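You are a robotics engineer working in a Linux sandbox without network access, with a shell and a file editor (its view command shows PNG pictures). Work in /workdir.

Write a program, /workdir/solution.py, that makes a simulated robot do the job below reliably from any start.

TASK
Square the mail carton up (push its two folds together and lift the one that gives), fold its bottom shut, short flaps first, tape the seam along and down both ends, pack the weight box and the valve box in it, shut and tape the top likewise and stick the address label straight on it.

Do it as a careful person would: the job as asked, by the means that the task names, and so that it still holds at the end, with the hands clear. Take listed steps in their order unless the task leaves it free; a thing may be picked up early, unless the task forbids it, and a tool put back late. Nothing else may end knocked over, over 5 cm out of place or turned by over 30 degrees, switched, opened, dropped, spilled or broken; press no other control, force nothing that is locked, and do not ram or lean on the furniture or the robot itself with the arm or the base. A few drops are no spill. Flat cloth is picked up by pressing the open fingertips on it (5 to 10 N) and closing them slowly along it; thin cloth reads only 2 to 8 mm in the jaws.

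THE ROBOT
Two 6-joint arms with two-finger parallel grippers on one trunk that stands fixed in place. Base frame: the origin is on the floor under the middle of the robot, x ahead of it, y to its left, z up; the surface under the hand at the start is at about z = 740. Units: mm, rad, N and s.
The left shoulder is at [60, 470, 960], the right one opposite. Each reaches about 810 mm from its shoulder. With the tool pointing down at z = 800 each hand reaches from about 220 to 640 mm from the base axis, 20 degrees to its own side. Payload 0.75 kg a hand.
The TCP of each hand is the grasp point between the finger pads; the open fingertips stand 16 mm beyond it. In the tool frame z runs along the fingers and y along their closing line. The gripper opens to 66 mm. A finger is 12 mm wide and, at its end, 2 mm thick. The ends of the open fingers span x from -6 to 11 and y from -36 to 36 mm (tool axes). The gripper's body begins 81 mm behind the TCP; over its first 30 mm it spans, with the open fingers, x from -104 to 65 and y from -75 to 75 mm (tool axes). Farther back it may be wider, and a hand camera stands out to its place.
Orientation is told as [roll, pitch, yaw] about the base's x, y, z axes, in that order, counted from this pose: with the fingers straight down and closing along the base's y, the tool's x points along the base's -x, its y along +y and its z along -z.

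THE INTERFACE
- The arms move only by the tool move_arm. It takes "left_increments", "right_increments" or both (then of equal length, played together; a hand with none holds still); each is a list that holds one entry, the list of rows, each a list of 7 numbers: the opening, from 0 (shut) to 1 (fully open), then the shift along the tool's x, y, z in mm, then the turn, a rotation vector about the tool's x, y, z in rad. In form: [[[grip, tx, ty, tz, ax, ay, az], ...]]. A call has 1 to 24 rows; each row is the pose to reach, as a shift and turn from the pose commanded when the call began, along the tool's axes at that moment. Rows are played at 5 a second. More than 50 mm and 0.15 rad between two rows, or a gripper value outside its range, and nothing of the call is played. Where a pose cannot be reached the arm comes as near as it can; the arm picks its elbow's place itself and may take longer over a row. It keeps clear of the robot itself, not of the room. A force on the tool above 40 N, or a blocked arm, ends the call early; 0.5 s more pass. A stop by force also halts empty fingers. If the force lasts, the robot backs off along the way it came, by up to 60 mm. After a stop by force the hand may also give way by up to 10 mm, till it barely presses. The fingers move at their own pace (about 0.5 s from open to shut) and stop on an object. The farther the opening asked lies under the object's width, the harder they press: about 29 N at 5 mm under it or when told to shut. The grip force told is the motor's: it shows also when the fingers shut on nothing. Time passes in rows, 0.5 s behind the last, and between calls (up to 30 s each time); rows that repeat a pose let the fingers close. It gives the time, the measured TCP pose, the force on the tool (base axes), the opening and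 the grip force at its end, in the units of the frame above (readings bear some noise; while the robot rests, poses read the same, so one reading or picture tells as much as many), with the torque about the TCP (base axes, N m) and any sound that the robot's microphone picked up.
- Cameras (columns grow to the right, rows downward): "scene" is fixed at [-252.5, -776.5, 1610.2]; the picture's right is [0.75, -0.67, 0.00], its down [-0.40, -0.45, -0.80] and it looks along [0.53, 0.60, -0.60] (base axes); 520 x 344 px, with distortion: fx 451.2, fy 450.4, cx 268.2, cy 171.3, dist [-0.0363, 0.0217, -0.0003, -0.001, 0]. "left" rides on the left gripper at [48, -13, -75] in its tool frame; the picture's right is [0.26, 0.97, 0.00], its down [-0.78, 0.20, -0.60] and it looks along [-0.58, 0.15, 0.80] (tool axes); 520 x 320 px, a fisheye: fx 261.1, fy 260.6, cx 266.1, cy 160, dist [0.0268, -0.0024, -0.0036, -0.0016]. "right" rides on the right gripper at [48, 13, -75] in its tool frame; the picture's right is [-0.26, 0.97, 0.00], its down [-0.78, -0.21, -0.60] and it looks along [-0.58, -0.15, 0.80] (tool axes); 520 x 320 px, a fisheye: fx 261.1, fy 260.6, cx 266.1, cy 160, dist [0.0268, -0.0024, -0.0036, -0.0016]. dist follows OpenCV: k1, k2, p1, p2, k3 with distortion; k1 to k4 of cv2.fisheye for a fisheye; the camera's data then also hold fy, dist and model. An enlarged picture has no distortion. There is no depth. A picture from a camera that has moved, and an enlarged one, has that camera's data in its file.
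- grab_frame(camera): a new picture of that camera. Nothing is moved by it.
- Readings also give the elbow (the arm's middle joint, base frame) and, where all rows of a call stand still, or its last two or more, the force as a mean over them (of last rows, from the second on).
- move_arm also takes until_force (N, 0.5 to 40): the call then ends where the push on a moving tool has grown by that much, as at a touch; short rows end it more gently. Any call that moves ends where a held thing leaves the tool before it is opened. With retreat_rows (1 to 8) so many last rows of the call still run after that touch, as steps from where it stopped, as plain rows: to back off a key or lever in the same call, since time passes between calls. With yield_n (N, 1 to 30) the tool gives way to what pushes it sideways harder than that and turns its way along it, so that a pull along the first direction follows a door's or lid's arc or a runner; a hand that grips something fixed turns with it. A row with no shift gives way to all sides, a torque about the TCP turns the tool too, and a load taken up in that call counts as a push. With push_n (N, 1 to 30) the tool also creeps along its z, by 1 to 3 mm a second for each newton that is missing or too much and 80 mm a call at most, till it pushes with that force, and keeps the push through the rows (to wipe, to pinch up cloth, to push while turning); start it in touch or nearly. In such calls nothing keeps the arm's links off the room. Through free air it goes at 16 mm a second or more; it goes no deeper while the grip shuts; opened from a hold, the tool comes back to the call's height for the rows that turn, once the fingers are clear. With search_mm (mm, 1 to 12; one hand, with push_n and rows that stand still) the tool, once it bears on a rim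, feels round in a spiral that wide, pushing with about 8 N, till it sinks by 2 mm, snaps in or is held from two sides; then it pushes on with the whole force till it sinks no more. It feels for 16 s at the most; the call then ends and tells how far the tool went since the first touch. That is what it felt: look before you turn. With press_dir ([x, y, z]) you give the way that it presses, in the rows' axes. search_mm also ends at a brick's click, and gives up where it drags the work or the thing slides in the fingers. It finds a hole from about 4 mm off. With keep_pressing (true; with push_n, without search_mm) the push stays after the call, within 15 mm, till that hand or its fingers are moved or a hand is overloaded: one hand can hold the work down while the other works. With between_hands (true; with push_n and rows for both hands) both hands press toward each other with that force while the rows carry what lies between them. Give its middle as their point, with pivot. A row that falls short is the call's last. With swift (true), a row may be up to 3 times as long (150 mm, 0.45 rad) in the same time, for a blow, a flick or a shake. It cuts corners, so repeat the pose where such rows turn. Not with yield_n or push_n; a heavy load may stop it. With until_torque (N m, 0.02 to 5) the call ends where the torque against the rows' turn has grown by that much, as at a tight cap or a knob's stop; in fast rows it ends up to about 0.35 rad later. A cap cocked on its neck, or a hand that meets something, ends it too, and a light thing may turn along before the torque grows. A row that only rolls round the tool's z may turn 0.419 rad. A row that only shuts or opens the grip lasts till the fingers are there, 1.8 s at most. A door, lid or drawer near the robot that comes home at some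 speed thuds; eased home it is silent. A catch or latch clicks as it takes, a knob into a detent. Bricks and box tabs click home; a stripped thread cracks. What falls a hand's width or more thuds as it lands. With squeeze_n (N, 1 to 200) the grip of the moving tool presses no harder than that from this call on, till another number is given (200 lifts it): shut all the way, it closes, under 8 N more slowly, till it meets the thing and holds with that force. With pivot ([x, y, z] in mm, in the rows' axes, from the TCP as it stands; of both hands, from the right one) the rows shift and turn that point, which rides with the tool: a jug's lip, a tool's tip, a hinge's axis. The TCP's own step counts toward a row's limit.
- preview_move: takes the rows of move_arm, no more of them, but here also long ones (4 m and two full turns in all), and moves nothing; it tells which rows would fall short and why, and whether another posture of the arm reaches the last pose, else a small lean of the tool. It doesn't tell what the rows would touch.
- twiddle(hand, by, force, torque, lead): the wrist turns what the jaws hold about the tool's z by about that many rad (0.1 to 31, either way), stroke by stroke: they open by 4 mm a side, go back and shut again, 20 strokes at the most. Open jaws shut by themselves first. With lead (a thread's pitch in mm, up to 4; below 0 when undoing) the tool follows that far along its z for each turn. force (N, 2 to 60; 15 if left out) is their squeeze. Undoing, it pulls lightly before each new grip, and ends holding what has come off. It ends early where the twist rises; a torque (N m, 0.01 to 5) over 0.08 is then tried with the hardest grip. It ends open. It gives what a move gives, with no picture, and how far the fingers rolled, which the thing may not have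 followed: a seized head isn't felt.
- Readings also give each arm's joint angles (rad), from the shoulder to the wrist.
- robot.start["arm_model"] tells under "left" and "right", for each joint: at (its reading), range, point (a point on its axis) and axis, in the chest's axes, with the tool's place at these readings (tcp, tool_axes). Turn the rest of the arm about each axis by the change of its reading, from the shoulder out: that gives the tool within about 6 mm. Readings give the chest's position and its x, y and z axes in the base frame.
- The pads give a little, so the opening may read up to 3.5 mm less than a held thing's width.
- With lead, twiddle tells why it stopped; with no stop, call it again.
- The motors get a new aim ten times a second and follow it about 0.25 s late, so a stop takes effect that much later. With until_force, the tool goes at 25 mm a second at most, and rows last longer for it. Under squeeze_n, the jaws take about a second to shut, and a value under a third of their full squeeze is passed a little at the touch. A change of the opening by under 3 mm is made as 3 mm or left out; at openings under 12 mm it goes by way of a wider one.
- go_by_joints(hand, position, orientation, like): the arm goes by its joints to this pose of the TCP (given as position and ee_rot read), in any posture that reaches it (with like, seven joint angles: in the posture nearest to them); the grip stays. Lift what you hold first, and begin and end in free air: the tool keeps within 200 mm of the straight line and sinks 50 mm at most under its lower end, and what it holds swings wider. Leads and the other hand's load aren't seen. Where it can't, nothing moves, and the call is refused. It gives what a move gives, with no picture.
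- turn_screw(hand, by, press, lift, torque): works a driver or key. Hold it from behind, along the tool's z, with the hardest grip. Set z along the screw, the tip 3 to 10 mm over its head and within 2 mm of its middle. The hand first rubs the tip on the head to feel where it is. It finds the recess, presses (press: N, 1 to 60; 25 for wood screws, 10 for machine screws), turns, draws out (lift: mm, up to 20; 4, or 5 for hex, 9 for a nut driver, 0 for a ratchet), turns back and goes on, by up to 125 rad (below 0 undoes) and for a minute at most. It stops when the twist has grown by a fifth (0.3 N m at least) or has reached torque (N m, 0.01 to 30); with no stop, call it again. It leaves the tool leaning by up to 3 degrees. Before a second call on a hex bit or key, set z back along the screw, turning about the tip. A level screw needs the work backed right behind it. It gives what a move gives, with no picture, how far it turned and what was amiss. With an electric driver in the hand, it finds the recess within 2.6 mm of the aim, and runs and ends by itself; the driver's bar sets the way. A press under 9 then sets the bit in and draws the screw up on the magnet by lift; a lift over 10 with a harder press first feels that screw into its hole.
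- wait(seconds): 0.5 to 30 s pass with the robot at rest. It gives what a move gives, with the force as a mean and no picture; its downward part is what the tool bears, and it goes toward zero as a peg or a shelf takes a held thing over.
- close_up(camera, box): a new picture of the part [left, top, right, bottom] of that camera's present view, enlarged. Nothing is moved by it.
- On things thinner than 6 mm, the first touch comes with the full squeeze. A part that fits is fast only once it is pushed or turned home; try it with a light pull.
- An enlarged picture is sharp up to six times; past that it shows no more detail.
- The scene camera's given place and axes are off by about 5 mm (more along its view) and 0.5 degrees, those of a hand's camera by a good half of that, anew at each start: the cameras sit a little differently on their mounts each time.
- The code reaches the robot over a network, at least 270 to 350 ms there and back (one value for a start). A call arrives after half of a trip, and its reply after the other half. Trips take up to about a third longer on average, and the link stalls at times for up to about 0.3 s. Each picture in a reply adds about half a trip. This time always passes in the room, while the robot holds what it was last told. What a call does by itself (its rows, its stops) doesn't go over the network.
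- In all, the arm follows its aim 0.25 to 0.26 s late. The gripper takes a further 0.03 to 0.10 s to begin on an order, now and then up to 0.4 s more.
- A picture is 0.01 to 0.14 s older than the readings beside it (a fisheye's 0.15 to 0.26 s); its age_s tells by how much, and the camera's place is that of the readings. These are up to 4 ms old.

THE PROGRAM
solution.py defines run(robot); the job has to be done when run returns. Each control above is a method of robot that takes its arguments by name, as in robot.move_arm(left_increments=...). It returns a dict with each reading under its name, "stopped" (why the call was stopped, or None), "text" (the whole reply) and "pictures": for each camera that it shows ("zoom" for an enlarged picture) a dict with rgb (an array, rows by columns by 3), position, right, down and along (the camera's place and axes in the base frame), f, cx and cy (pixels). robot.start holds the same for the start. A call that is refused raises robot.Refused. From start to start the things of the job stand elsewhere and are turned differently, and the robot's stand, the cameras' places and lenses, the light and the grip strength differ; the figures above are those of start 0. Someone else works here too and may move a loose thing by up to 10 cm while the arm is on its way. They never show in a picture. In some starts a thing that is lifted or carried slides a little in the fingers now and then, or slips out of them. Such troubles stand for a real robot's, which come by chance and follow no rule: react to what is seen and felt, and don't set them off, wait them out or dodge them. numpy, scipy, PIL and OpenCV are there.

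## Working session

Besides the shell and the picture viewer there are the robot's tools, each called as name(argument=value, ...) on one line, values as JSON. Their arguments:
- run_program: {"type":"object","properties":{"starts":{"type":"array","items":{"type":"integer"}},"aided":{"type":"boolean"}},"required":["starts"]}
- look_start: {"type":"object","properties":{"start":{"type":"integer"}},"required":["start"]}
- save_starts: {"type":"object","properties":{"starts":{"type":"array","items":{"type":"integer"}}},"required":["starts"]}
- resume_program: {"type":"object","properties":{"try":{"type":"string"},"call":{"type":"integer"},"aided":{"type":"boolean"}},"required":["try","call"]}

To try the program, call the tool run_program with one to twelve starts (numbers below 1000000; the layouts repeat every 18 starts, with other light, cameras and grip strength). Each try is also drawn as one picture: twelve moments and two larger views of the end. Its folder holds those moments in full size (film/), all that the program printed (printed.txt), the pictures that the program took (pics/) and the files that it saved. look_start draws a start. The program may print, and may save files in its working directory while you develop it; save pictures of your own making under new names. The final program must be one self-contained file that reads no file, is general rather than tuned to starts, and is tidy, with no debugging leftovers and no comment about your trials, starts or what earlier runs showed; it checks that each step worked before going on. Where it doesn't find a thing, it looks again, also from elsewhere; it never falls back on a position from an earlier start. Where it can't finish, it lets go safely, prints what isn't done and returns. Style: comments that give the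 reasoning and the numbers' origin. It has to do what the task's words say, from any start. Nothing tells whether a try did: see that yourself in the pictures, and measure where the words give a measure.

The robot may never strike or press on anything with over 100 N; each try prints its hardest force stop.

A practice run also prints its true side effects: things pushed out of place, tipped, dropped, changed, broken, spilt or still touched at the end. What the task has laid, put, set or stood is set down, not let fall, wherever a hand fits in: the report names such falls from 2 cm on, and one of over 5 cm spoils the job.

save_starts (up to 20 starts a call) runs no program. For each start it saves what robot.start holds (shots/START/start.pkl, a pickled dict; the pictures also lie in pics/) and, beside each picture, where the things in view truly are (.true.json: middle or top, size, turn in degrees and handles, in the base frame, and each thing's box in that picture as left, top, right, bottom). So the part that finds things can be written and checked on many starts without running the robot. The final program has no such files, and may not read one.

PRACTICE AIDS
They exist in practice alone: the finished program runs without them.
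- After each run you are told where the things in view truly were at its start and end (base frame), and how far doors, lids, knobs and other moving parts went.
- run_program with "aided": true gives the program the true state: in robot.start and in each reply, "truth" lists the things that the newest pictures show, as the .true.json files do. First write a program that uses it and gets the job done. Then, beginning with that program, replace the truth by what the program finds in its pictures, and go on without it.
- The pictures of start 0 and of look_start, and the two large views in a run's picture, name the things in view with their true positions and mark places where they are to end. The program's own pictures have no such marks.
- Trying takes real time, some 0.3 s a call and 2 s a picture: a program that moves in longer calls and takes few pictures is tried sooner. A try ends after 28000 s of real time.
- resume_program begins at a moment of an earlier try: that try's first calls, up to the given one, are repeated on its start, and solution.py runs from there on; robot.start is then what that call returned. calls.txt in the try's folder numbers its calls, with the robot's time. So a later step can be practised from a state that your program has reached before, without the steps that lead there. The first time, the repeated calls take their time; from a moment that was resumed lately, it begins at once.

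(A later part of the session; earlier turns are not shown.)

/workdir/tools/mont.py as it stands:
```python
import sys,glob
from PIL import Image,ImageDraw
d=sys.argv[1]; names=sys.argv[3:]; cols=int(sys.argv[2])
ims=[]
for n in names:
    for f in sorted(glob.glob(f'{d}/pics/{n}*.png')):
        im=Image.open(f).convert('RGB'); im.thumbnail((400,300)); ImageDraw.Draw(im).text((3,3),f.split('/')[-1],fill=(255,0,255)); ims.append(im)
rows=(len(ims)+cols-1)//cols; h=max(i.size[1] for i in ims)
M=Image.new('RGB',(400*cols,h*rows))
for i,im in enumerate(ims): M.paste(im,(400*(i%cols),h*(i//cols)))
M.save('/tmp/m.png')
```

```bash
cd /workdir; ls runs/101_start160 runs/101_start160/film; cat runs/101_start160/printed.txt; wc -l runs/101_start160/calls.txt; grep -n -i "stop\|left the\|blocked" runs/101_start160/calls.txt | cut -c1-260 | tail -30
```

```text
runs/101_start160:
calls.txt
film
film.png
pics
printed.txt
solution.py

runs/101_start160/film:
00_0s.png
01_30s.png
02_72s.png
03_105s.png
04_153s.png
05_219s.png
06_292s.png
07_428s.png
08_595s.png
09_742s.png
10_871s.png
11_991s.png
Trouble: an arm was stopped on its way.
Trouble: the tape gun is not to be seen.
Trouble: the tape gun is not to be seen.
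Trouble: there is no way to take the tape gun.
Trouble: the tape gun is not to be seen.
Not done: shut and tape the bottom, turn it upright, spread the top flaps, pack the weight box, pack the valve box, fold the short top flaps, shut and tape the top, stick the label on, put the tape gun back, see that the label sits straight, take the hands away.
413 runs/101_start160/calls.txt
```

View /workdir/runs/101_start160/film.png

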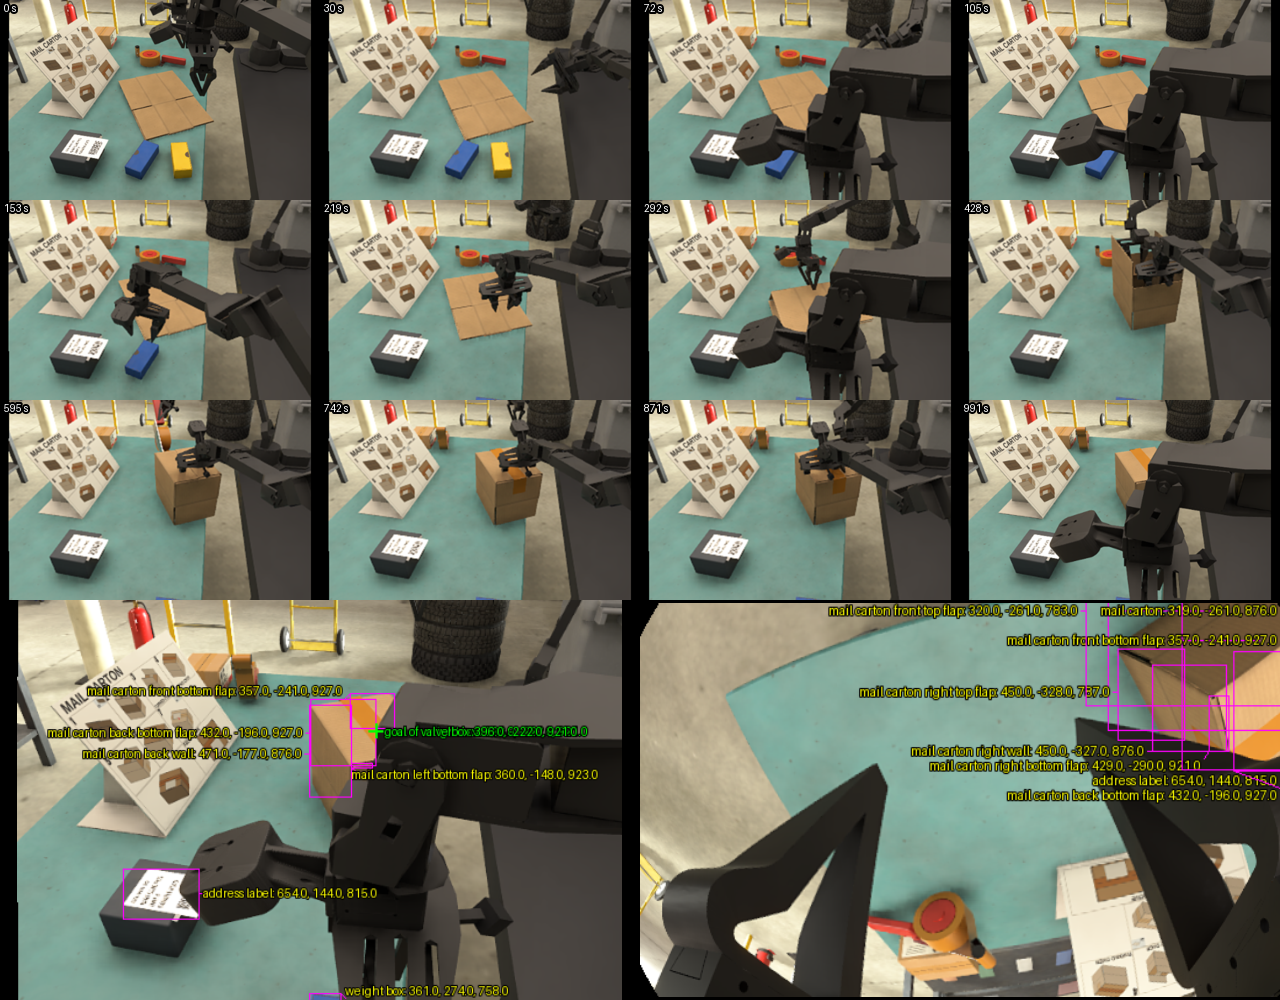

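```bash
cd /workdir; sed -n 255,413p runs/101_start160/calls.txt | cut -c1-150 | awk 'NR%1==0' | head -170; ls runs/101_start160/pics | grep png | tail -50 | tr '\n' ' '
```

```text
255 597.6 s move_arm
256 601.9 s move_arm
257 607.5 s move_arm
258 613.2 s move_arm
259 614.5 s move_arm
260 619.2 s move_arm
261 624.7 s move_arm
262 630.4 s move_arm
263 636.1 s move_arm
264 640.4 s move_arm
265 646.1 s move_arm
266 647.8 s move_arm
267 649.4 s move_arm
268 652.4 s move_arm
269 658.0 s move_arm
270 661.0 s move_arm
271 666.7 s move_arm
272 669.7 s move_arm
273 673.8 s move_arm
274 675.0 s move_arm
275 676.0 s move_arm
276 680.2 s move_arm
277 683.5 s move_arm
278 688.5 s move_arm
279 692.0 s move_arm
280 692.3 s grab_frame
281 692.8 s grab_frame
282 693.3 s close_up
283 704.7 s move_arm
284 707.9 s move_arm
285 708.3 s grab_frame
286 708.8 s grab_frame
287 709.3 s close_up
288 711.5 s move_arm
289 712.7 s move_arm
290 713.9 s move_arm
291 714.9 s move_arm
292 716.0 s move_arm
293 719.1 s move_arm
294 723.0 s move_arm
295 727.0 s move_arm
296 731.3 s move_arm
297 734.5 s move_arm
298 734.9 s grab_frame
299 735.3 s grab_frame
300 735.8 s close_up
301 739.5 s move_arm
302 739.9 s grab_frame
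303 740.4 s close_up
304 742.2 s move_arm
305 742.7 s grab_frame
306 743.2 s close_up
307 745.0 s move_arm
308 745.4 s grab_frame
309 745.9 s close_up
310 747.5 s move_arm
311 750.5 s move_arm
312 754.6 s move_arm
313 756.5 s move_arm
314 761.2 s move_arm
315 766.2 s move_arm
316 766.6 s grab_frame
317 767.1 s grab_frame
318 767.7 s close_up
319 778.2 s move_arm
320 784.0 s move_arm
321 788.8 s move_arm
322 789.2 s grab_frame
323 789.8 s grab_frame
324 790.3 s close_up
325 792.6 s move_arm
326 793.7 s move_arm
327 796.6 s move_arm
328 800.5 s move_arm
329 804.6 s move_arm
330 808.9 s move_arm
331 814.7 s move_arm
332 819.7 s move_arm
333 820.2 s grab_frame
334 820.7 s grab_frame
335 821.2 s close_up
336 826.8 s move_arm
337 827.2 s grab_frame
338 827.7 s close_up
339 829.5 s move_arm
340 830.0 s grab_frame
341 830.5 s close_up
342 832.3 s move_arm
343 832.6 s grab_frame
344 833.1 s close_up
345 834.7 s move_arm
346 838.1 s move_arm
347 842.5 s move_arm
348 845.1 s move_arm
349 849.2 s move_arm
350 853.5 s move_arm
351 853.9 s grab_frame
352 854.4 s grab_frame
353 854.9 s close_up
354 858.6 s move_arm
355 863.1 s move_arm
356 863.5 s grab_frame
357 864.0 s grab_frame
358 864.6 s close_up
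359 867.1 s move_arm
360 868.2 s move_arm
361 871.2 s move_arm
362 875.0 s move_arm
363 879.1 s move_arm
364 883.4 s move_arm
365 887.9 s move_arm
366 888.3 s grab_frame
367 888.8 s grab_frame
368 889.4 s close_up
369 894.1 s move_arm
370 894.4 s grab_frame
371 894.9 s close_up
372 896.6 s move_arm
373 897.0 s grab_frame
374 897.5 s close_up
375 901.6 s move_arm
376 902.0 s grab_frame
377 902.5 s close_up
378 905.2 s move_arm
379 908.6 s move_arm
380 912.9 s move_arm
381 916.6 s move_arm
382 921.9 s move_arm
383 925.3 s move_arm
384 925.8 s grab_frame
385 926.4 s grab_frame
386 926.9 s close_up
387 936.8 s move_arm
388 940.1 s move_arm
389 940.4 s grab_frame
390 941.0 s grab_frame
391 941.5 s close_up
392 943.8 s move_arm
393 946.9 s move_arm
394 950.8 s move_arm
395 954.8 s move_arm
396 959.2 s move_arm
397 962.3 s move_arm
398 962.7 s grab_frame
399 963.2 s grab_frame
400 963.7 s close_up
401 969.1 s move_arm
402 969.5 s grab_frame
403 970.0 s close_up
404 972.5 s move_arm
405 972.9 s grab_frame
406 973.3 s close_up
407 976.3 s move_arm
408 976.7 s grab_frame
409 977.3 s close_up
410 978.8 s move_arm
411 981.8 s move_arm
412 986.2 s move_arm
413 991.0 s move_arm
350_zoom.png 353_right.png 354_zoom.png 356_right.png 357_zoom.png 364_left.png 365_right.png 366_zoom.png 371_left.png 372_right.png 373_zoom.png 382_right.png 383_left.png 384_zoom.png 387_right.png 388_zoom.png 390_right.png 391_zoom.png 393_right.png 394_zoom.png 401_left.png 402_right.png 403_zoom.png 406_left.png 407_right.png 408_zoom.png 417_right.png 418_left.png 419_zoom.png 421_right.png 422_zoom.png 424_right.png 425_zoom.png 427_right.png 428_zoom.png 436_left.png 437_right.png 438_zoom.png 441_left.png 442_right.png 443_zoom.png 450_right.png 451_left.png 452_zoom.png 454_right.png 455_zoom.png 458_right.png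 459_zoom.png 461_right.png 462_zoom.png 
```

```bash
cd /workdir; cat src/7_job.py
```

```text
# ---------------------------------------------------------------------------- the job

# Only along a narrow band does the left arm reach the flaps and the right one the far end wall.
BAND = vec(405, -205, np.radians(27))
HANDY = vec(400, -207, np.radians(22))        # where both wrists have the most play with the carton between them
STATIONS = [vec(x, y, np.radians(yaw)) for x, y, yaw in product(range(370, 451, 10), range(-235, -140, 7),
                                                                range(16, 35, 3))]
LABEL_PLACES = (-42, 42)      # the middles of the two flaps, across the carton
TRIES = 5         # of each step
SQUEEZE = 14      # N on a box, which is light card


def apart(a, b):
    return np.linalg.norm(a[:2] - b[:2]) + 200 * abs(a[2] - b[2])


def only(path, *legs):
    return {leg: path[leg] for leg in legs}


class Job(Looker):
    def __init__(self, robot):
        super().__init__(robot)
        self.home = None          # where the tape gun was first taken from
        self.packed = []
        self.passes = {BOTTOM_UP: 0, UPRIGHT: 0}      # of the tape gun, over each seam
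        self.skew = 0             # how far the left hand is turned on the label

    def follow(self, path, *legs, **options):
        for leg in legs:
            self.move(path[leg], **options)

    def arrived(self, within, what, *names):
        for name in names or SIDE:
            check(np.linalg.norm(self.arms[name].p - self.arms[name].aim.p) < within, what)

    def rest(self, *names):
        for name in names or SIDE:
            self.travel(name, REST[name], 0 if name in self.loads else 1)

    def close_in(self, name, plan, *hands):
        """Takes hands to the 'near' leg of the path plan(x), and gives that path as seen from there."""
        path = plan(self.x[name])
        self.approach(path)
        self.glance(name, *hands)
        self.follow(path, 'near')
        self.settle(*hands)
        path = plan(self.glance(name, *hands))
        self.mark(*hands)
        return path

    def let_go(self, name):
        del self.loads[name]
        self.arms[name].tip = TIP

    def lies_free(self, body, *but):
        """The room round a thing put down as `body`; it may not reach over the table's edge."""
        points = cloud(body)
        return min(self.clearance(points, self.obstacles(*but)), on_plan(self.table, points).min() + AMPLE)

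    # ------------------------------------------------------------------------ the boxes

    def take_box(self, name, hand_name, plan):
        """Takes a box by the first legs of the path plan(x), and gives that path."""
        arm, path = self.arms[hand_name], self.close_in(name, plan, hand_name)
        self.follow(path, 'near', 'grip', step=6)
        self.arrived(9, f'a finger landed on the {name}', hand_name)
        self.move({hand_name: arm.aim._replace(grip=0)}, hold=6, squeeze_n=SQUEEZE)
        self.loads[hand_name] = Load(name, (cloud(self.things.pop(name)) - arm.p) @ arm.R, arm.aim)
        self.follow(path, 'lift', step=6)
        self.holds(name, hand_name)
        return path

    def holds(self, name, hand_name):
        check(-7 < self.arms[hand_name].gap - BOXES[name][1][1] < 6, f'the {name} is not in the hand')

    def set_down(self, name, hand_name, path):
        self.holds(name, hand_name)
        self.follow(path, 'down', step=4)
        self.trail = {}
        self.let_go(hand_name)
        self.move({hand_name: self.arms[hand_name].aim._replace(grip=1)}, hold=2)
        self.follow(path, 'off')

    def route(self, name, places, cost):
        """The best way for the left hand to take a box to one of the places: plan(x), goal and room."""
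        x, obstacles = self.x[name], self.obstacles(name)
        costs = {(*p[:2], x[2] + shortest(p[2] - x[2])): cost(p)
                 for p in places if self.lies_free(box(name, p), name) > 12}
        goals = [vec(*p) for p in sorted(costs, key=costs.get)[:24]]

        def way(grasp, floor=-np.inf):
            room = self.judge([only(carrying(name, x, x, grasp), 'above', 'grip')], obstacles, floor)
            aim = box_aim(name, x, grasp._replace(lean=0), TABLE, 0)
            load = (cloud(box(name, x)) - aim.p) @ aim.R
            # A box that is held off its middle hangs down, so it can only be drawn along the table.
            ways = product(goals, (0, -40, 50, 100, 150), (10, 55, 100) if abs(grasp.shift) < 20 else (10,))
            return best(ways, lambda w, low: self.judge([carrying(name, x, w[0], grasp, *w[1:])], obstacles, low, load),
                        lambda w: costs[tuple(w[0])] + abs(w[1]) / 60 + w[2] / 12, floor, min(room, 12))

        grasps = [Grasp(*g) for g in product((0, 15, -15, 30, -30, 45, -45), (0.15, 0.4, -0.15, -0.4), (0, np.pi),
                                             (0, 0.25, -0.25, 0.45, -0.45))]
        grasp, room = best(grasps, lambda grasp, floor: way(grasp, floor)[1],
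                           lambda g: 0.1 * abs(g.shift) + 5 * abs(g.pitch - 0.15) + 16 * abs(g.lean), ample=12)
        goal, back, up = way(grasp)[0]
        return partial(carrying, name, goal=goal, grasp=grasp, back=back, up=up), goal, room

    def carry(self, name, plan, goal, room):
        check(room > -9, f'there is no way to take the {name}')
        path = self.take_box(name, 'left', plan)
        self.follow(path, 'carry', step=14, twist=0.08)
        self.set_down(name, 'left', path)
        self.place(name, goal)

    def clear_boxes(self):
        """The boxes lie where the left hand has to work, so they are put beyond the feeder."""
        left = max(self.x['label'][1] + 110, 200)
        places = [vec(x, left + y, yaw) for x, y, yaw in product((270, 300, 365, 430, 490), range(20, 250, 45),
                                                                 (0, np.pi / 2))]

        def cost(name, p):
            """The first box goes farthest, which leaves the way open for the second."""
            body = box(name, p)
            tight = max(AMPLE - self.lies_free(body, name), 55 - distance(cloud(body), self.obstacles(name)), 0)
            return (abs(p[0] - 340) + p[1] * (3 - 2 * len(waiting))) / 40 + tight / 3

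        for name in BOXES if self.tries else ():
            self.look(name, 'left')
        while waiting := [name for name in BOXES if self.x[name][1] < left]:
            routes = {name: self.route(name, places, partial(cost, name)) for name in waiting}
            name = max(waiting, key=lambda name: min(routes[name][2], 8) - self.x[name][0] / 100)
            self.carry(name, *routes[name])

    def pack(self, name):
        if not (self.tries and self.lies_inside(name)):
            self.put_inside(name)
            check(self.lies_inside(name), f'the {name} is not in the carton')
        self.things.pop(name, None)
        self.packed.append(name)

    def put_inside(self, name):
        """The left hand cannot reach down into the carton, so it hands each box on by way of the table."""
        carton = Place(self.x['carton'], UPRIGHT)
        base = TABLE + CARD + sum(BOXES[other][1][2] for other in self.packed)

        def plan(x):
            return packing(name, x, carton, base)

        def room(x, floor=-np.inf):
            # With its elbow bent by less than 0.7, the arm may be too weak to lift the weight box.
            q = self.right.joints(plan(x)['grip']['right'][0])
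            value = -99 if q is None else 60 * (q[2] - CRANK - 0.75)
            return min(value, self.judge([only(plan(x), 'above', 'grip', 'lift')], self.obstacles(name), floor))

        self.rest('right')
        if room(self.look(name, 'left')) < 8:
            places = [vec(x, y, yaw) for x, y, yaw in product(range(270, 400, 15), range(0, 100, 15), (0, 0.5, 1))]
            self.carry(name, *self.route(name, places, lambda p: -min(room(p, 0), self.lies_free(box(name, p), name))))
        self.rest('left')
        carton = Place(self.look('carton', 'right', stay=('left',)), UPRIGHT)
        path = self.take_box(name, 'right', plan)
        self.follow(path, 'carry', step=12)
        self.holds(name, 'right')
        self.settle('right')
        self.glance('carton', *SIDE)
        self.follow(path, 'lower', step=12)
        self.settle('right')
        self.set_down(name, 'right', path)

    # ------------------------------------------------------------------------ moving the carton

    def work(self, stage, x):
        """The paths that a stage of the job takes with the carton at x."""
        carton = Place(x, UPRIGHT if 'top' in stage else BOTTOM_UP)
        paths = [turning(x, x, (int('top' in stage),) * 2)]
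        if 'short' in stage:
            paths += [folding_short(carton)] + [spreading(carton)] * ('top' in stage)
        if 'seal' in stage:
            paths += [taping(carton), folding_long(carton, -30 if 'top' in stage else -3)]
        return paths

    def landing(self, goal, height):
        """The carton's pose once it stands at the goal; if it was turned, its upper flaps are yet unfolded."""
        return np.r_[goal, 0, self.x['carton'][4:] if height == self.height else np.zeros(3)]

    def station(self, stage, plan):
        """Where the stage has the most room, together with the path plan(goal) that leads there."""
        obstacles, height = self.obstacles('carton', 'tape gun'), UPRIGHT if 'top' in stage else BOTTOM_UP

        def room(goal, floor):
            ends, path = np.array([Place(goal, 0).at(0, y, 0) for y in (-LONG, LONG)]), plan(goal)
            value = on_plan(self.table, ends).min() - 10
            if value > floor:
                value = min(value, self.judge(self.work(stage, goal) + [only(path, 'turn', 'off')], obstacles, floor))
            if value > floor:
                value = min(value, self.clearance(swept(path, standing(self.landing(goal, height), height)), obstacles))
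            return value

        return best(STATIONS, room, lambda goal: apart(goal, BAND) / 30)

    def handle(self, plan, goal, height):
        """Moves the carton between both hands along the path plan(x), to stand at the goal."""
        path, end = plan(self.x['carton']), self.landing(goal, height)
        room = self.room_for([path], swept(path, standing(end, height)))
        if room(self.things['tape gun'], -np.inf) < min(6, self.judge([path], None)):
            self.take_gun()
            self.lay_gun(self.gun_place(room))
        path = self.close_in('carton', plan, *SIDE)
        self.follow(path, 'near', 'press', step=5)
        for leg, step in (('lift', 8), ('turn', 16), ('down', 6)):
            spare = np.linalg.norm(self.left.p - self.right.p) - np.linalg.norm(self.left.aim.p - self.right.aim.p)
            check(-10 < spare < 19, 'the carton is not between the hands')
            self.follow(path, leg, step=step)
        self.trail = {}
        self.height = height
        self.place('carton', end)
        self.follow(path, 'off', step=10)

    def within_reach(self):
        """Looks at the standing carton and, if the wrists cannot square up to it, slides it round."""
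        x, upright = self.look('carton', *SIDE), int(self.height == UPRIGHT)
        plan = partial(turning, turned=(upright, upright))

        def room(skew, floor=-np.inf):
            return self.judge([plan(x, HANDY, skew=skew)], None, floor)

        skew, free = best(np.arange(-8, 9) * 0.1, room, lambda skew: 20 * abs(skew), ample=10)
        if room(0) < min(3, free - 3):
            plan = partial(plan, skew=skew)
            goal = self.station('top' if upright else 'bottom', partial(plan, x))[0]
            self.handle(partial(plan, goal=goal), goal, self.height)
            x = self.look('carton', *SIDE)
        return x

    def bring(self, stage):
        """Looks at the carton and, if the stage is short of room there, shifts it to a better place."""
        x = self.within_reach()
        room = self.judge(self.work(stage, x), self.obstacles('carton', 'tape gun'))
        if room < 10:
            turned = (int(self.height == UPRIGHT),) * 2
            goal, better = self.station(stage, lambda goal: turning(x, goal, turned))
            if better > room + 4:
                self.handle(lambda x: turning(x, goal, turned), goal, self.height)
                x = self.look('carton', *SIDE)
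        return Place(x, self.height)

    def squaring_room(self, x, shift, lean, obstacles, floor):
        """The room to square the carton up at x and to take it between the hands afterwards."""
        after = vec(*Place(x, 0).at(0, -shift, 0)[:2], x[2], np.pi / 2)
        paths = [squaring(x, shift, lean), only(standing_up(after, after), 'above', 'near', 'lift')]
        room = min(self.clearance(cloud(solid(lying(pose), x[2])), obstacles) for pose in (x, after))
        return min(room, self.judge(paths, obstacles, floor)) if room > floor else room

    def lay_out(self):
        """The flat carton slips under the fingertips that drag it, so that may take a few strokes."""
        if self.tries:
            self.look('carton', *SIDE)
        if self.x['carton'][3] < 0.7:     # else it is too far open to be pressed flat
            check(any(self.drag(self.x['carton'], stroke) for stroke in range(6)), 'the carton did not slide along')

    def drag(self, x, stroke):
        """Drags the carton at x, if need be, and tells whether both hands then have room at its folds."""
        fixed, bulk = self.obstacles('carton', 'tape gun'), self.things['tape gun']

        def room(option, floor, obstacles=fixed):
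            goal, shift, lean, near = option
            ends = np.array([Place(goal, 0).at(0, y, 0) for y in (140, -310)])
            value = min(on_plan(self.table, ends).min() - 30, self.squaring_room(goal, shift, lean, obstacles, floor))
            if goal is not x and value > floor:
                passing = self.clearance(cloud(solid(flat((x + goal) / 2), (x + goal)[2] / 2)), obstacles)
                value = min(value, passing + 6, self.judge([dragging(x, goal, near)], obstacles, floor - 10) + 10)
            if obstacles is fixed and value > max(floor, 10):     # the gun can be set aside, at a price
                value = min(value, max(10, room(option, 10, bulk)))
            return value

        goals = [vec(*p, x[3]) for p in product(range(350, 460, 25), range(-200, 0, 22), np.arange(-1, 4) * 0.12)]
        options = [*product([x], (20, 60, 100), (0.3, 0.4), [0]), *product(goals, (20, 60), (0.3, 0.4), (0, 70, 105))]
        option, free = best(options, room, lambda o: (o[0] is not x) * 5 + o[3] / 100 + 20 * o[2] + apart(o[0], x) / 60)
        goal, shift, lean, near = option
        if room(option, 0, bulk) < min(8, free - 2):
            self.take_gun()
            self.lay_gun(self.gun_place(lambda bulk, floor: room(option, floor, bulk)))
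        if goal is x:
            return True
        beyond = vec(4, 4, 0.04, 0) * (stroke // 2)       # where strokes fall short, the hands go a little farther
        path = self.close_in('carton', lambda x: dragging(x, goal + np.clip(goal - x, -beyond, beyond), near), *SIDE)
< truncated lines 288-431 >
...self.look('tape gun', 'right')
        if self.gun_side < 0 or self.judge([gun_lifting(x, self.gun_skew(x))], None) <= -6:
            self.turn_gun()
            x = self.look('tape gun', 'right')
            check(self.gun_side > 0, 'the tape gun lies on its wrong side')
        self.lift_gun(partial(gun_lifting, skew=self.gun_skew(x)), cloud(moved(GUN_BULK, *gun_in_hand(GUN_HELD))))

    def holds_gun(self):
        check(17 < self.right.gap < 30, 'the tape gun is not in the hand')

    def lay_gun(self, x):
        """Its nose meets the table first, and it pivots back in the jaws as the hand comes upright."""
        x = x + (0, 0, self.gun_skew(x))
        path = gun_lifting(x)
        down, end = {'down': {'right': path['lift']['right'][::-1]}}, path['grip']['right'][0]
        self.approach(down)
        self.follow(down, 'down', step=8, twist=0.06)
        with suppress(Trouble):       # if it has sunk in the jaws, it lies on the table before the hand is down
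            self.move({'right': end._replace(p=end.p + 3 * UP, grip=0)}, step=5, squeeze_n=SQUEEZE)
        self.leave_gun(x, path['above'])

    def leave_gun(self, x, leg):
        self.let_go('right')
        self.gun_side = 1
        self.place('tape gun', x)
        self.move({'right': self.right.aim._replace(grip=0.9)}, hold=3)
        self.move(leg, step=15)

    def gun_place(self, room_beside):
        """The place nearest to the gun's own that leaves room; room_beside(shape, floor) tells how much."""
        def room(x, floor):
            bulk = gun(x, GUN_BULK)
            value = self.lies_free(bulk, 'tape gun') - 6
            if value > floor:
                value = min(value, self.judge([gun_lifting(x, self.gun_skew(x))], self.obstacles('tape gun'), floor))
            return min(value, room_beside(bulk, floor)) if value > floor else value

        places = [self.home + (x, y, 0) for x, y in product(range(-100, 61, 20), range(-240, 21, 20))]
        return best(places, room, lambda x: np.linalg.norm(x - self.home) / 25)[0]

    def room_for(self, paths, points):
        """How much room a shape leaves for the paths and for points of the carton."""
        return lambda bulk, floor: min(distance(points, bulk) - 6, self.judge(paths, bulk, floor))

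    def gun_held(self):
        """How the gun sits in the jaws, from the red of its handle and hub."""
        def model(x):
            origin, axes = gun_in_hand(x)
            return [moved(GUN_RED, self.right.point(origin), self.right.R @ axes)]

        views = [self.view(name) for name in SIDE] + [self.close_up(model(GUN_HELD)[0].middle[1], 130)]
        found = fit(views, model, GUN_HELD, vec(0.03, 8, 1, 3))
        # The handle's end tells to 0.5 mm how deep it sits, unless it has slid too far to be found.
        check(found.points > 40 and found.sigma[1] < 1.2, 'the tape gun has slid in the hand')
        return found.x

    def aim_gun(self, plan):
        """The path plan(held, tipped) for the gun as it now sits, tipped as far as the arm reaches."""
        held = self.gun_held()
        origin, axes = gun_in_hand(held)
        self.right.tip = origin + axes @ ROLLER
        paths = {tipped: plan(held, tipped) for tipped in (0.9, 0.95, 1.0, 1.05)}
        return paths[best(paths, lambda tipped, floor: self.judge([only(paths[tipped], 'over', 'press')], None, floor),
                          lambda tipped: -20 * tipped, ample=5)[0]]

    def tape(self):
        # Tape takes within 13 mm of the seam. Under its press the roller gives way by 5 to 8 mm towards
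        # the robot, most on the lower carton; further passes go to either side, in case it was off by more.
        aside = (8 if self.height == UPRIGHT else 5) + (0, 6, -6, 11, 0)[self.passes[self.height]]
        carton = Place(self.x['carton'], self.height)
        plan, along = partial(taping, carton, aside=aside), carton.R[:, 1]
        self.approach(plan(), 'right')
        self.settle('right')
        path = self.aim_gun(plan)
        self.follow(path, 'near')
        self.settle('right')
        self.follow(path, 'up', 'land', step=5)
        check(self.right.gap < 23.8, 'the roller has caught on the edge')      # the jaws read 22 mm unless pried
        self.follow(path, 'start', step=5)
        self.follow(path, 'pin', step=12)
        self.follow(path, 'along', 'over', 'press', step=5)
        # The hand now passes its aim by 2.5 mm, and by a third of what the wall lies farther off than it
        # seemed. The press would then be too light, so most of that is made up for.
        more = np.clip(2 * ((self.right.aim.p - self.right.p) @ along - 2.5), 0, 7)
        self.move({'right': [aim._replace(p=aim.p - more * along) for aim in path['down']['right']]}, step=5)
        self.follow(path, 'cut', step=8)
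        self.passes[self.height] += 1
        self.follow(path, 'off')

    def seal(self, end):
        """Folds the long flaps, which the left hand then holds shut, and tapes the seam."""
        carton = self.bring(end + ' seal')
        path = folding_long(carton, min(90, np.degrees(self.x['carton'][5:].min())) - 3)
        self.fold(path, 'long')
        self.follow(path, 'apart', 'span', 'off', step=8)
        self.place('carton', np.r_[self.x['carton'][:4], (np.pi / 2,) * 3])
        try:
            self.look('carton', 'right', stay=('left',))
            self.take_gun()
            self.tape()
        except Trouble:           # the flaps will spring half open behind the hand that leaves them
            self.place('carton', np.r_[self.x['carton'][:5], 0.8, 0.8])
            raise
        later = self.work('top seal', self.x['carton']) if end == 'bottom' else []
        self.lay_gun(self.gun_place(self.room_for(later[:1], cloud(self.things['carton']))))
        check(self.tape_lies(), 'the tape did not take all along')

    def gun_at_home(self, within, turned):
        off = self.look('tape gun', 'right') - self.home
        return np.linalg.norm(off[:2]) < within and abs(off[2]) < turned

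    def return_gun(self):
        if not self.gun_at_home(25, 0.25):
            bulk, x = gun(self.home, GUN_BULK), self.look('carton', *SIDE)
            laying, others = gun_lifting(self.home, self.gun_skew(self.home)), self.obstacles('carton', 'tape gun')

            def room(goal, floor):
                body = solid(self.model('carton')(np.r_[goal, x[3:]]), goal[2])
                value = min(AMPLE, distance(cloud(bulk), body) - 10)
                for path, obstacles in ((laying, body), (turning(x, goal, (1, 1)), others)):
                    value = min(value, self.judge([path], obstacles, floor)) if value > floor else value
                return value

            if room(x[:3], 0) < 5:
                goal = best(STATIONS, room)[0]
                self.handle(lambda x: turning(x, goal, (1, 1)), goal, UPRIGHT)
                self.rest('left')
            self.take_gun()
            self.lay_gun(self.home)
            check(self.gun_at_home(40, 0.4), 'the tape gun is out of place')

    # ------------------------------------------------------------------------ the label

    def label_room(self, carton, across, skew, floor):
        return self.judge([labelling(carton, across, skew)], self.obstacles('carton'), floor)

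    def take_label(self, carton):
        """Peels the label off with the hand turned so that it also reaches one of the flaps."""
        self.rest('right')
        x = self.look('label', 'left')

        def room(option, floor):
            return min(self.judge([peeling(x, option[1])], self.obstacles('label'), floor),
                       self.label_room(carton, *option, floor))

        self.skew = best(product(LABEL_PLACES, np.arange(-6, 7) * 0.1), room, lambda o: 15 * abs(o[1]))[0][1]
        path = peeling(x, self.skew, PINCH + (0, -3, 2, -5, 4)[self.tries])
        self.approach(path)
        self.glance('label', 'left')
        self.follow(path, 'near', step=15)
        self.settle('left')
        self.mark('left')
        self.follow(path, 'grip', step=5, hold=3)
        self.move({'left': self.left.aim._replace(grip=0)}, hold=4, squeeze_n=200)
        self.follow(path, 'peel', step=8)
        self.arrived(8, "the fingers have caught the feeder's lip", 'left')
        self.trail = {}
        self.loads['left'] = Load('label', cloud(label_held(vec(self.skew, 0, 0, 0.25, 0.25))), self.left.aim)
        self.follow(path, 'lift', step=8)

    def label_in_hand(self):
        """The hand's skew on the label and its shift along and across it, as the right camera sees them."""
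        self.outlook('right', self.left.point(), 260)
        self.glance('carton', 'right')
        views = [self.views[0], self.close_up(self.left.point(), 120)]
        found = max((fit(views, lambda x: [moved(label_held(x), self.left.p, self.left.R)],
                         vec(self.skew + turned, 0, 0, 0.25, 0.25), vec(0.3, 8, 8, 0.25, 0.25))
                     for turned in (0, -0.4, 0.4)), key=lambda f: f.points)
        if found.points < 50:
            with suppress(Trouble):       # if it is still on the feeder, the pinch has missed
                self.glance('label')
                self.let_go('left')
            raise Trouble('the label is not to be seen in the hand')
        return found.x[:3]

    def stick_label(self):
        if 'left' in self.loads:
            carton = Place(self.look('carton', 'right', stay=('left',)), UPRIGHT)
        else:
            carton = Place(self.within_reach(), UPRIGHT)
            self.take_label(carton)
        across = best(LABEL_PLACES, lambda across, floor: self.label_room(carton, across, self.skew, floor))[0]
        self.approach(labelling(carton, across, self.skew), 'left')
        self.settle('left')
        path = labelling(carton, across, *self.label_in_hand())
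        self.follow(path, 'above', 'lay', step=5)
        self.approach(path, 'right')
        self.follow(path, 'press', step=10)
        self.follow(path, 'half', step=6)
        self.follow(path, 'open', hold=2)
        self.let_go('left')
        self.follow(path, 'out', 'dab', step=7)
        self.follow(path, 'off')

    def check_label(self):
        x = self.look('carton', *SIDE)
        guesses = [vec(*Place(x, 0).at(across, 0, 0)[:2], x[2] + np.pi / 2) for across in LABEL_PLACES]
        found = find(self.views, partial(label, z=UPRIGHT + FACE + 2), guesses, ANYWHERE)
        check(sure(found) and np.linalg.norm(found.x[:2] - x[:2]) < 65, 'the label is not on the carton')
        check(abs(shortest(found.x[2] - guesses[0][2])) < 0.1, 'the label is askew')

    # ------------------------------------------------------------------------ the whole

    def steps(self):
        return [('find the things', self.survey),
                ('put the boxes aside', self.clear_boxes),
                ('lay the carton out', self.lay_out),
                ('square the carton up', self.square_up),
                ('stand it on end', self.stand_up),
                ('fold the short bottom flaps', partial(self.fold_short, 'bottom')),
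                ('shut and tape the bottom', partial(self.seal, 'bottom')),
                ('turn it upright', self.turn_over),
                ('spread the top flaps', self.spread),
                *[('pack the ' + name, partial(self.pack, name)) for name in BOXES],
                ('fold the short top flaps', partial(self.fold_short, 'top')),
                ('shut and tape the top', partial(self.seal, 'top')),
                ('stick the label on', self.stick_label),
                ('put the tape gun back', self.return_gun),
                ('see that the label sits straight', self.check_label),
                ('take the hands away', self.rest)]

    def back_out(self, name):
        """Takes a hand back along its fingers, and up, until it is clear."""
        arm = self.arms[name]
        aims = [Aim(arm.p + far * unit(up * UP - arm.R[:, 2]), arm.R, arm.grip)
                for far, up in product((10, 50, 110, 190), (0.4, 1.5))]
        obstacles, load = self.obstacles(), self.loads[name].points if name in self.loads else None
        aim, room = best(aims, lambda aim, floor: self.rehearse(name, [aim], obstacles, load, floor)[0],
                         lambda aim: np.linalg.norm(aim.p - arm.p) / 30)
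        self.move({name: aim}, step=12)

    def put_back(self, name):
        """Lays what a hand holds where it was taken from."""
        load = self.loads[name]
        if load.name == 'tape gun':
            return self.lay_gun(self.x['tape gun'])
        self.travel(name, load.taken._replace(p=load.taken.p + 60 * UP))
        self.move({name: load.taken}, step=5)
        self.let_go(name)
        self.move({name: load.taken._replace(grip=0.4 if load.name == 'label' else 1)}, hold=2)
        self.back_out(name)

    def notice_slips(self):
        """What the jaws no longer hold lies below the hand."""
        for name, load in list(self.loads.items()):
            arm = self.arms[name]
            if arm.gap < {'label': -1, 'tape gun': 15}.get(load.name, 42):
                self.place(load.name, np.r_[arm.point(load.points.mean(0))[:2], self.x[load.name][2]])
                self.trail = {}
                self.let_go(name)

    def recover(self, keep):
        """Puts down what is held, except the thing to `keep`, and brings both hands to rest.

        Each part of that is tried even if the one before fails.
        """
        going_on = suppress(Exception)
        self.notice_slips()
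        with going_on:
            self.retrace()
        for name in ('right', 'left'):
            if name in self.loads and self.arms[name].grip > 0:
                self.let_go(name)
            with going_on:
                self.back_out(name)
        self.notice_slips()
        for name in [name for name, load in self.loads.items() if load.name != keep]:
            with going_on:
                self.put_back(name)
        self.notice_slips()
        for name in set(self.x) - {*self.packed, *(load.name for load in self.loads.values())}:
            self.place(name, self.x[name])
        with going_on:
            self.rest()

    def attempt(self, step):
        """Whether the step succeeded in one of its tries."""
        for self.tries in range(TRIES):
            try:
                check(all(load.name == 'label' for load in self.loads.values()), 'a hand is not free')
                step()
                return True
            except Exception as trouble:      # whatever it is, the hands must not be left where they are
                print(f'Trouble: {trouble}.')
                self.recover(keep='label' if self.tries < TRIES - 1 else None)
        return False


def run(robot):
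    job = Job(robot)
    steps = job.steps()
    for done, (_, step) in enumerate(steps):
        if not job.attempt(step):
            print('Not done:', ', '.join(name for name, _ in steps[done:]) + '.')
            return
```

```bash
cd /workdir; sed -n 286,434p src/7_job.py
```

```text
        beyond = vec(4, 4, 0.04, 0) * (stroke // 2)       # where strokes fall short, the hands go a little farther
        path = self.close_in('carton', lambda x: dragging(x, goal + np.clip(goal - x, -beyond, beyond), near), *SIDE)
        self.trail = {}
        self.follow(path, 'near', 'press', 'drag', step=8, twist=0.03)
        self.place('carton', goal)
        self.follow(path, 'off')
        return self.squaring_room(self.look('carton', *SIDE), shift, lean, self.obstacles('carton'), 0) > 3

    def span_error(self, angle):
        """How much farther apart the fingertips are than the folds of a carton opened by that angle."""
        tips = [self.arms[name].point(FOLD_TIPS[name]) for name in SIDE]
        return np.linalg.norm(tips[0] - tips[1]) - np.hypot(237 + 167 * np.cos(angle), 167 * np.sin(angle))

    def square_up(self):
        if self.tries:
            self.lay_out()
        x, obstacles = self.x['carton'], self.obstacles('carton')
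        if x[3] > 1.48:
            return

        def room(option, floor):      # overbent to 135 degrees, it leans far out towards the feeder
            bent = lying(np.r_[Place(x, 0).at(0, -option[0], 0)[:2], x[2], np.radians(135)])
            return min(self.squaring_room(x, *option, obstacles, floor), self.clearance(cloud(bent), obstacles) + 8)

        option = best(product(range(0, 121, 20), (0.3, 0.4, 0.5)), room, lambda o: abs(o[0] - 20) / 40 + 20 * o[1])[0]
        self.follow(self.close_in('carton', lambda x: squaring(x, *option), *SIDE), 'near', 'back up', step=4)
        x = self.x['carton']
        # The fold is only 7 mm high. Where the right fingertip passes over it, it tries again lower.
        for lower in np.arange(0, 7, 2) + (0, -2, 1, -3, 2)[self.tries]:
            path = squaring(x, *option, lower)
            self.follow(path, 'low', step=5)
            self.settle('right', within=1)
            self.follow(path, 'press', step=4)
            if self.span_error(x[3]) > -8:
                break
        for leg, angle in (('lift', 30), ('half', 60), ('open', 90)):
            try:
                self.follow(path, leg, step=7)
            except Trouble:       # the left arm's own friction can add up to a stop, so the leg's end is tried again
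                self.move({name: aims[-1] for name, aims in path[leg].items()}, step=4)
            check(abs(self.span_error(max(np.radians(angle), x[3]))) < 8 + angle / 9, 'the fold did not give')
        check(self.right.p[2] > self.right.aim.p[2] + 3, 'the fingertip has slipped off the fold')
        self.trail = {}
        self.place('carton', (*Place(x, 0).at(0, -option[0], 0)[:2], x[2], np.pi / 2))
        self.follow(path, 'pin', step=3)
        self.follow(path, 'leave')
        self.rest('left')
        self.follow(path, 'over', step=10)
        for _ in range(2):        # the creases creep: held this long, they spring back by 44 degrees
            self.wait(24)
        self.follow(path, 'back', 'off', step=10)
        check(self.look('carton', *SIDE)[3] > 1.45, 'the carton did not stay square')

    def stand_up(self):
        x = self.look('carton', *SIDE) if self.tries else self.x['carton']

        @lru_cache
        def goal(grasp):
            return self.station('bottom short', lambda goal: standing_up(x, goal, *grasp))[0]

        def room(grasp, floor):
            return self.judge([standing_up(x, goal(grasp), *grasp)], None, floor)

        grasp = best(product((0, 0.2), (0, -0.1, 0.1)), room, lambda g: 5 * g[0] + 50 * abs(g[1]), ample=7)[0]
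        self.handle(lambda x: standing_up(x, goal(grasp), *grasp), goal(grasp), BOTTOM_UP)

    def turn_over(self):
        x = self.within_reach()
        goal, room = self.station('top short and seal', lambda goal: turning(x, goal, (0, 1)))
        if room < 10:
            goal = self.station('top short', lambda goal: turning(x, goal, (0, 1)))[0]
        self.handle(lambda x: turning(x, goal, (0, 1)), goal, UPRIGHT)

    # ------------------------------------------------------------------------ the flaps

    def fold(self, path, what):
        self.approach(path)
        self.glance('carton', *SIDE)
        self.follow(path, 'near')
        self.settle(*SIDE)
        self.mark(*SIDE)
        self.follow(path, 'fold', step=7)
        self.arrived(14, f'the {what} flaps did not fold')
        self.trail = {}

    def fold_short(self, end):
        path = folding_short(self.bring(end + ' short'))
        self.fold(path, 'short')
        self.wait(12)             # after this long they spring back no less
        self.follow(path, 'back', 'off', step=12)
        self.place('carton', np.r_[self.x['carton'][:4], 1.6, self.x['carton'][5:]])

    def spread(self):
        path = spreading(self.bring('top short'), 45 + 5 * self.tries)
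        self.fold(path, 'long')
        self.wait(4)
        self.follow(path, 'off', step=12)
        self.place('carton', np.r_[self.x['carton'][:5], -0.45, -0.45])
        check(self.look('carton', *SIDE)[5:].max() < -0.25, 'the long flaps did not stay open')

    # ------------------------------------------------------------------------ the tape

    def gun_skew(self, x):
        """The least turn of the hand against the gun at x that keeps the wrist off the end of its range."""
        return best((0, 0.08, -0.08, 0.16, -0.16), lambda skew, floor: self.judge([gun_lifting(x, skew)], None, floor),
                    lambda skew: 40 * abs(skew), ample=10)[0]

    def lift_gun(self, plan, points):
        """Lifts the gun by the first legs of the path plan(x), gripping lightly while it pivots; gives that path."""
        path = self.close_in('tape gun', plan, 'right')
        if self.home is None:
            self.home = self.x['tape gun']
        self.follow(path, 'near', 'grip', step=6)
        self.arrived(9, 'a finger landed on the tape gun', 'right')
        self.move({'right': self.right.aim._replace(grip=0)}, hold=6, squeeze_n=SQUEEZE)
        self.holds_gun()
        del self.things['tape gun']
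        self.loads['right'] = Load('tape gun', points, self.right.aim)
        self.follow(path, 'lift', step=8, twist=0.06)
        self.move({'right': self.right.aim}, hold=4, squeeze_n=200)
        self.holds_gun()
        self.trail = {}
        return path

    def turn_gun(self):
        """Lays a gun that has fallen awkwardly so that it can be taken again."""
        plan, obstacles = partial(gun_turning, self.x['tape gun'], self.gun_side), self.obstacles('tape gun')
        hanging = cloud(shape([((0, 0, 150), EYE, (30, 80, 140))], ZERO, EYE))
        goals = [vec(*p) for p in product(range(340, 500, 40), range(-720, -420, 40), (-0.4, 0, 0.4))
                 if self.lies_free(gun(p, GUN_BULK), 'tape gun') > 15]

        def room(option, floor):
            path = plan(*option)
            value = self.judge([path], obstacles, floor)
            return min(value, self.judge([only(path, 'carry')], obstacles, floor, hanging)) if value > floor else value

        option, free = best(product(goals, (260, 130, 0, -130), (0, np.pi), (0, 0.35, -0.35)), room,
                            lambda o: np.linalg.norm(o[0] - self.home) / 50 - o[1] / 100 + 9 * abs(o[3]), ample=12)
        check(free > -6, 'there is no way to take the tape gun')
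        path = self.lift_gun(lambda x: gun_turning(x, self.gun_side, *option), hanging)
        self.x['tape gun'] = option[0]
        self.follow(path, 'carry', 'down', step=8, twist=0.06)
        self.leave_gun(option[0], path['off'])

    def take_gun(self):
        x = self.look('tape gun', 'right')
        if self.gun_side < 0 or self.judge([gun_lifting(x, self.gun_skew(x))], None) <= -6:
            self.turn_gun()
            x = self.look('tape gun', 'right')
```

```bash
cd /workdir; sed -n 225,256p runs/101_start160/calls.txt | tr '\n' ';'; echo; ls runs/101_start160/pics | grep png | sed -n '70,110p' | tr '\n' ' '; cat tools/mk.py; cat tools/lg.sh tools/l2.sh
```

```text
225 547.1 s move_arm;226 547.4 s grab_frame;227 547.9 s grab_frame;228 548.5 s close_up;229 553.3 s move_arm;230 553.6 s grab_frame;231 554.1 s close_up;232 560.2 s move_arm;233 560.7 s grab_frame;234 561.2 s close_up;235 563.5 s move_arm;236 564.5 s move_arm;237 565.5 s move_arm;238 565.8 s grab_frame;239 566.3 s close_up;240 568.0 s move_arm;241 570.1 s move_arm;242 574.2 s move_arm;243 579.3 s move_arm;244 581.2 s move_arm;245 587.0 s move_arm;246 588.0 s move_arm;247 589.1 s move_arm;248 590.4 s move_arm;249 591.4 s move_arm;250 591.8 s grab_frame;251 592.3 s grab_frame;252 592.8 s close_up;253 595.4 s move_arm;254 596.5 s move_arm;255 597.6 s move_arm;256 601.9 s move_arm;
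236_zoom.png 250_left.png 251_right.png 252_zoom.png 256_left.png 257_right.png 258_zoom.png 268_right.png 269_left.png 270_zoom.png 272_right.png 273_zoom.png 275_right.png 276_zoom.png 281_right.png 282_zoom.png 293_left.png 294_right.png 295_zoom.png 326_left.png 327_right.png 328_zoom.png 332_left.png 333_right.png 334_zoom.png 345_right.png 346_left.png 347_zoom.png 349_right.png 350_zoom.png 353_right.png 354_zoom.png 356_right.png 357_zoom.png 364_left.png 365_right.png 366_zoom.png 371_left.png 372_right.png 373_zoom.png 382_right.png #!/usr/bin/env python3
"""mk.py final | mk.py [upto=N] [from=TRY:STEP] [hook] : builds solution.py"""
import sys,glob,pickle,base64,zlib,os
src=[open(f).read() for f in sorted(glob.glob('/workdir/src/[1-7]_*.py'))]; main=''.join(src)
a=dict(x.split('=') if '=' in x else (x,1) for x in sys.argv[1:])
if 'final' not in a:
    res=None
    if 'from' in a:
        t,s=a['from'].split(':'); d=glob.glob(f'/workdir/runs/{t}*')[0]; raw=pickle.load(open(d+'/marks.pkl','rb'))[int(s)]; res=base64.b64encode(zlib.compress(raw)).decode()
        print(d.split('/')[-1],'call',pickle.loads(raw)[2])
    main+=open('/workdir/src/dev.py').read()+f"JOBLINE={''.join(src[:6]).count(chr(10))}; DEVLINE={main.count(chr(10))+1}; UPTO={a.get('upto')}; RESUME={res!r}\n"
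    main+=open('/workdir/src/hook.py').read() if os.path.exists('/workdir/src/hook.py') else ''
    if 'exp' in a: main+=open('/workdir/src/exp.py').read()
open('/workdir/solution.py','w').write(main)
#!/bin/bash
# lg.sh RUN START FROMSTEP [TOSTEP] [cols]: log lines of steps, without picture calls and plain travel
f=$(ls -d /workdir/runs/$1_start$2)/log.txt
awk -v a=$3 -v b=${4:-$3} '/^===== [0-9]/{on=($2>=a && $2<=b)} on' $f | grep -vE '^[0-9]+ [0-9]+ (grab|clos)' | sed -E 's/ g66\.[0-9]//g; s/attempt:[0-9]+\///; s/\/follow:[0-9]+//' | cut -c1-${5:-190}
#!/bin/bash
# l2.sh RUN START CALL1 CALL2 [cols]: compact log window
awk -v a=$3 -v b=$4 '/^[0-9]+ /{n=$1} n>=a && n<=b' /workdir/runs/$1_start$2/log.txt | grep -vE '^[0-9]+ [0-9]+ (grab|clos)' | sed -E 's/ g6[56]\.[0-9]//g; s/attempt:[0-9]+\///; s/\/follow:[0-9]+//; s/ (bb|bt|fb|ft|lb|lt|rb|rt)-?[01]\b//g; s/ FAR q[^|]*(STOPPED)/ \1/; s/ FAR q[^|]*//; s/stopped in row/row/' | cut -c1-${5:-170}
```

```bash
cd /workdir; python3 tools/mont.py runs/101_start160 3 294_ 295_ 326_ 327_ 328_ 333_ 334_ 345_ 347_ 349_ 353_ 356_
```

```text
(no output)
```

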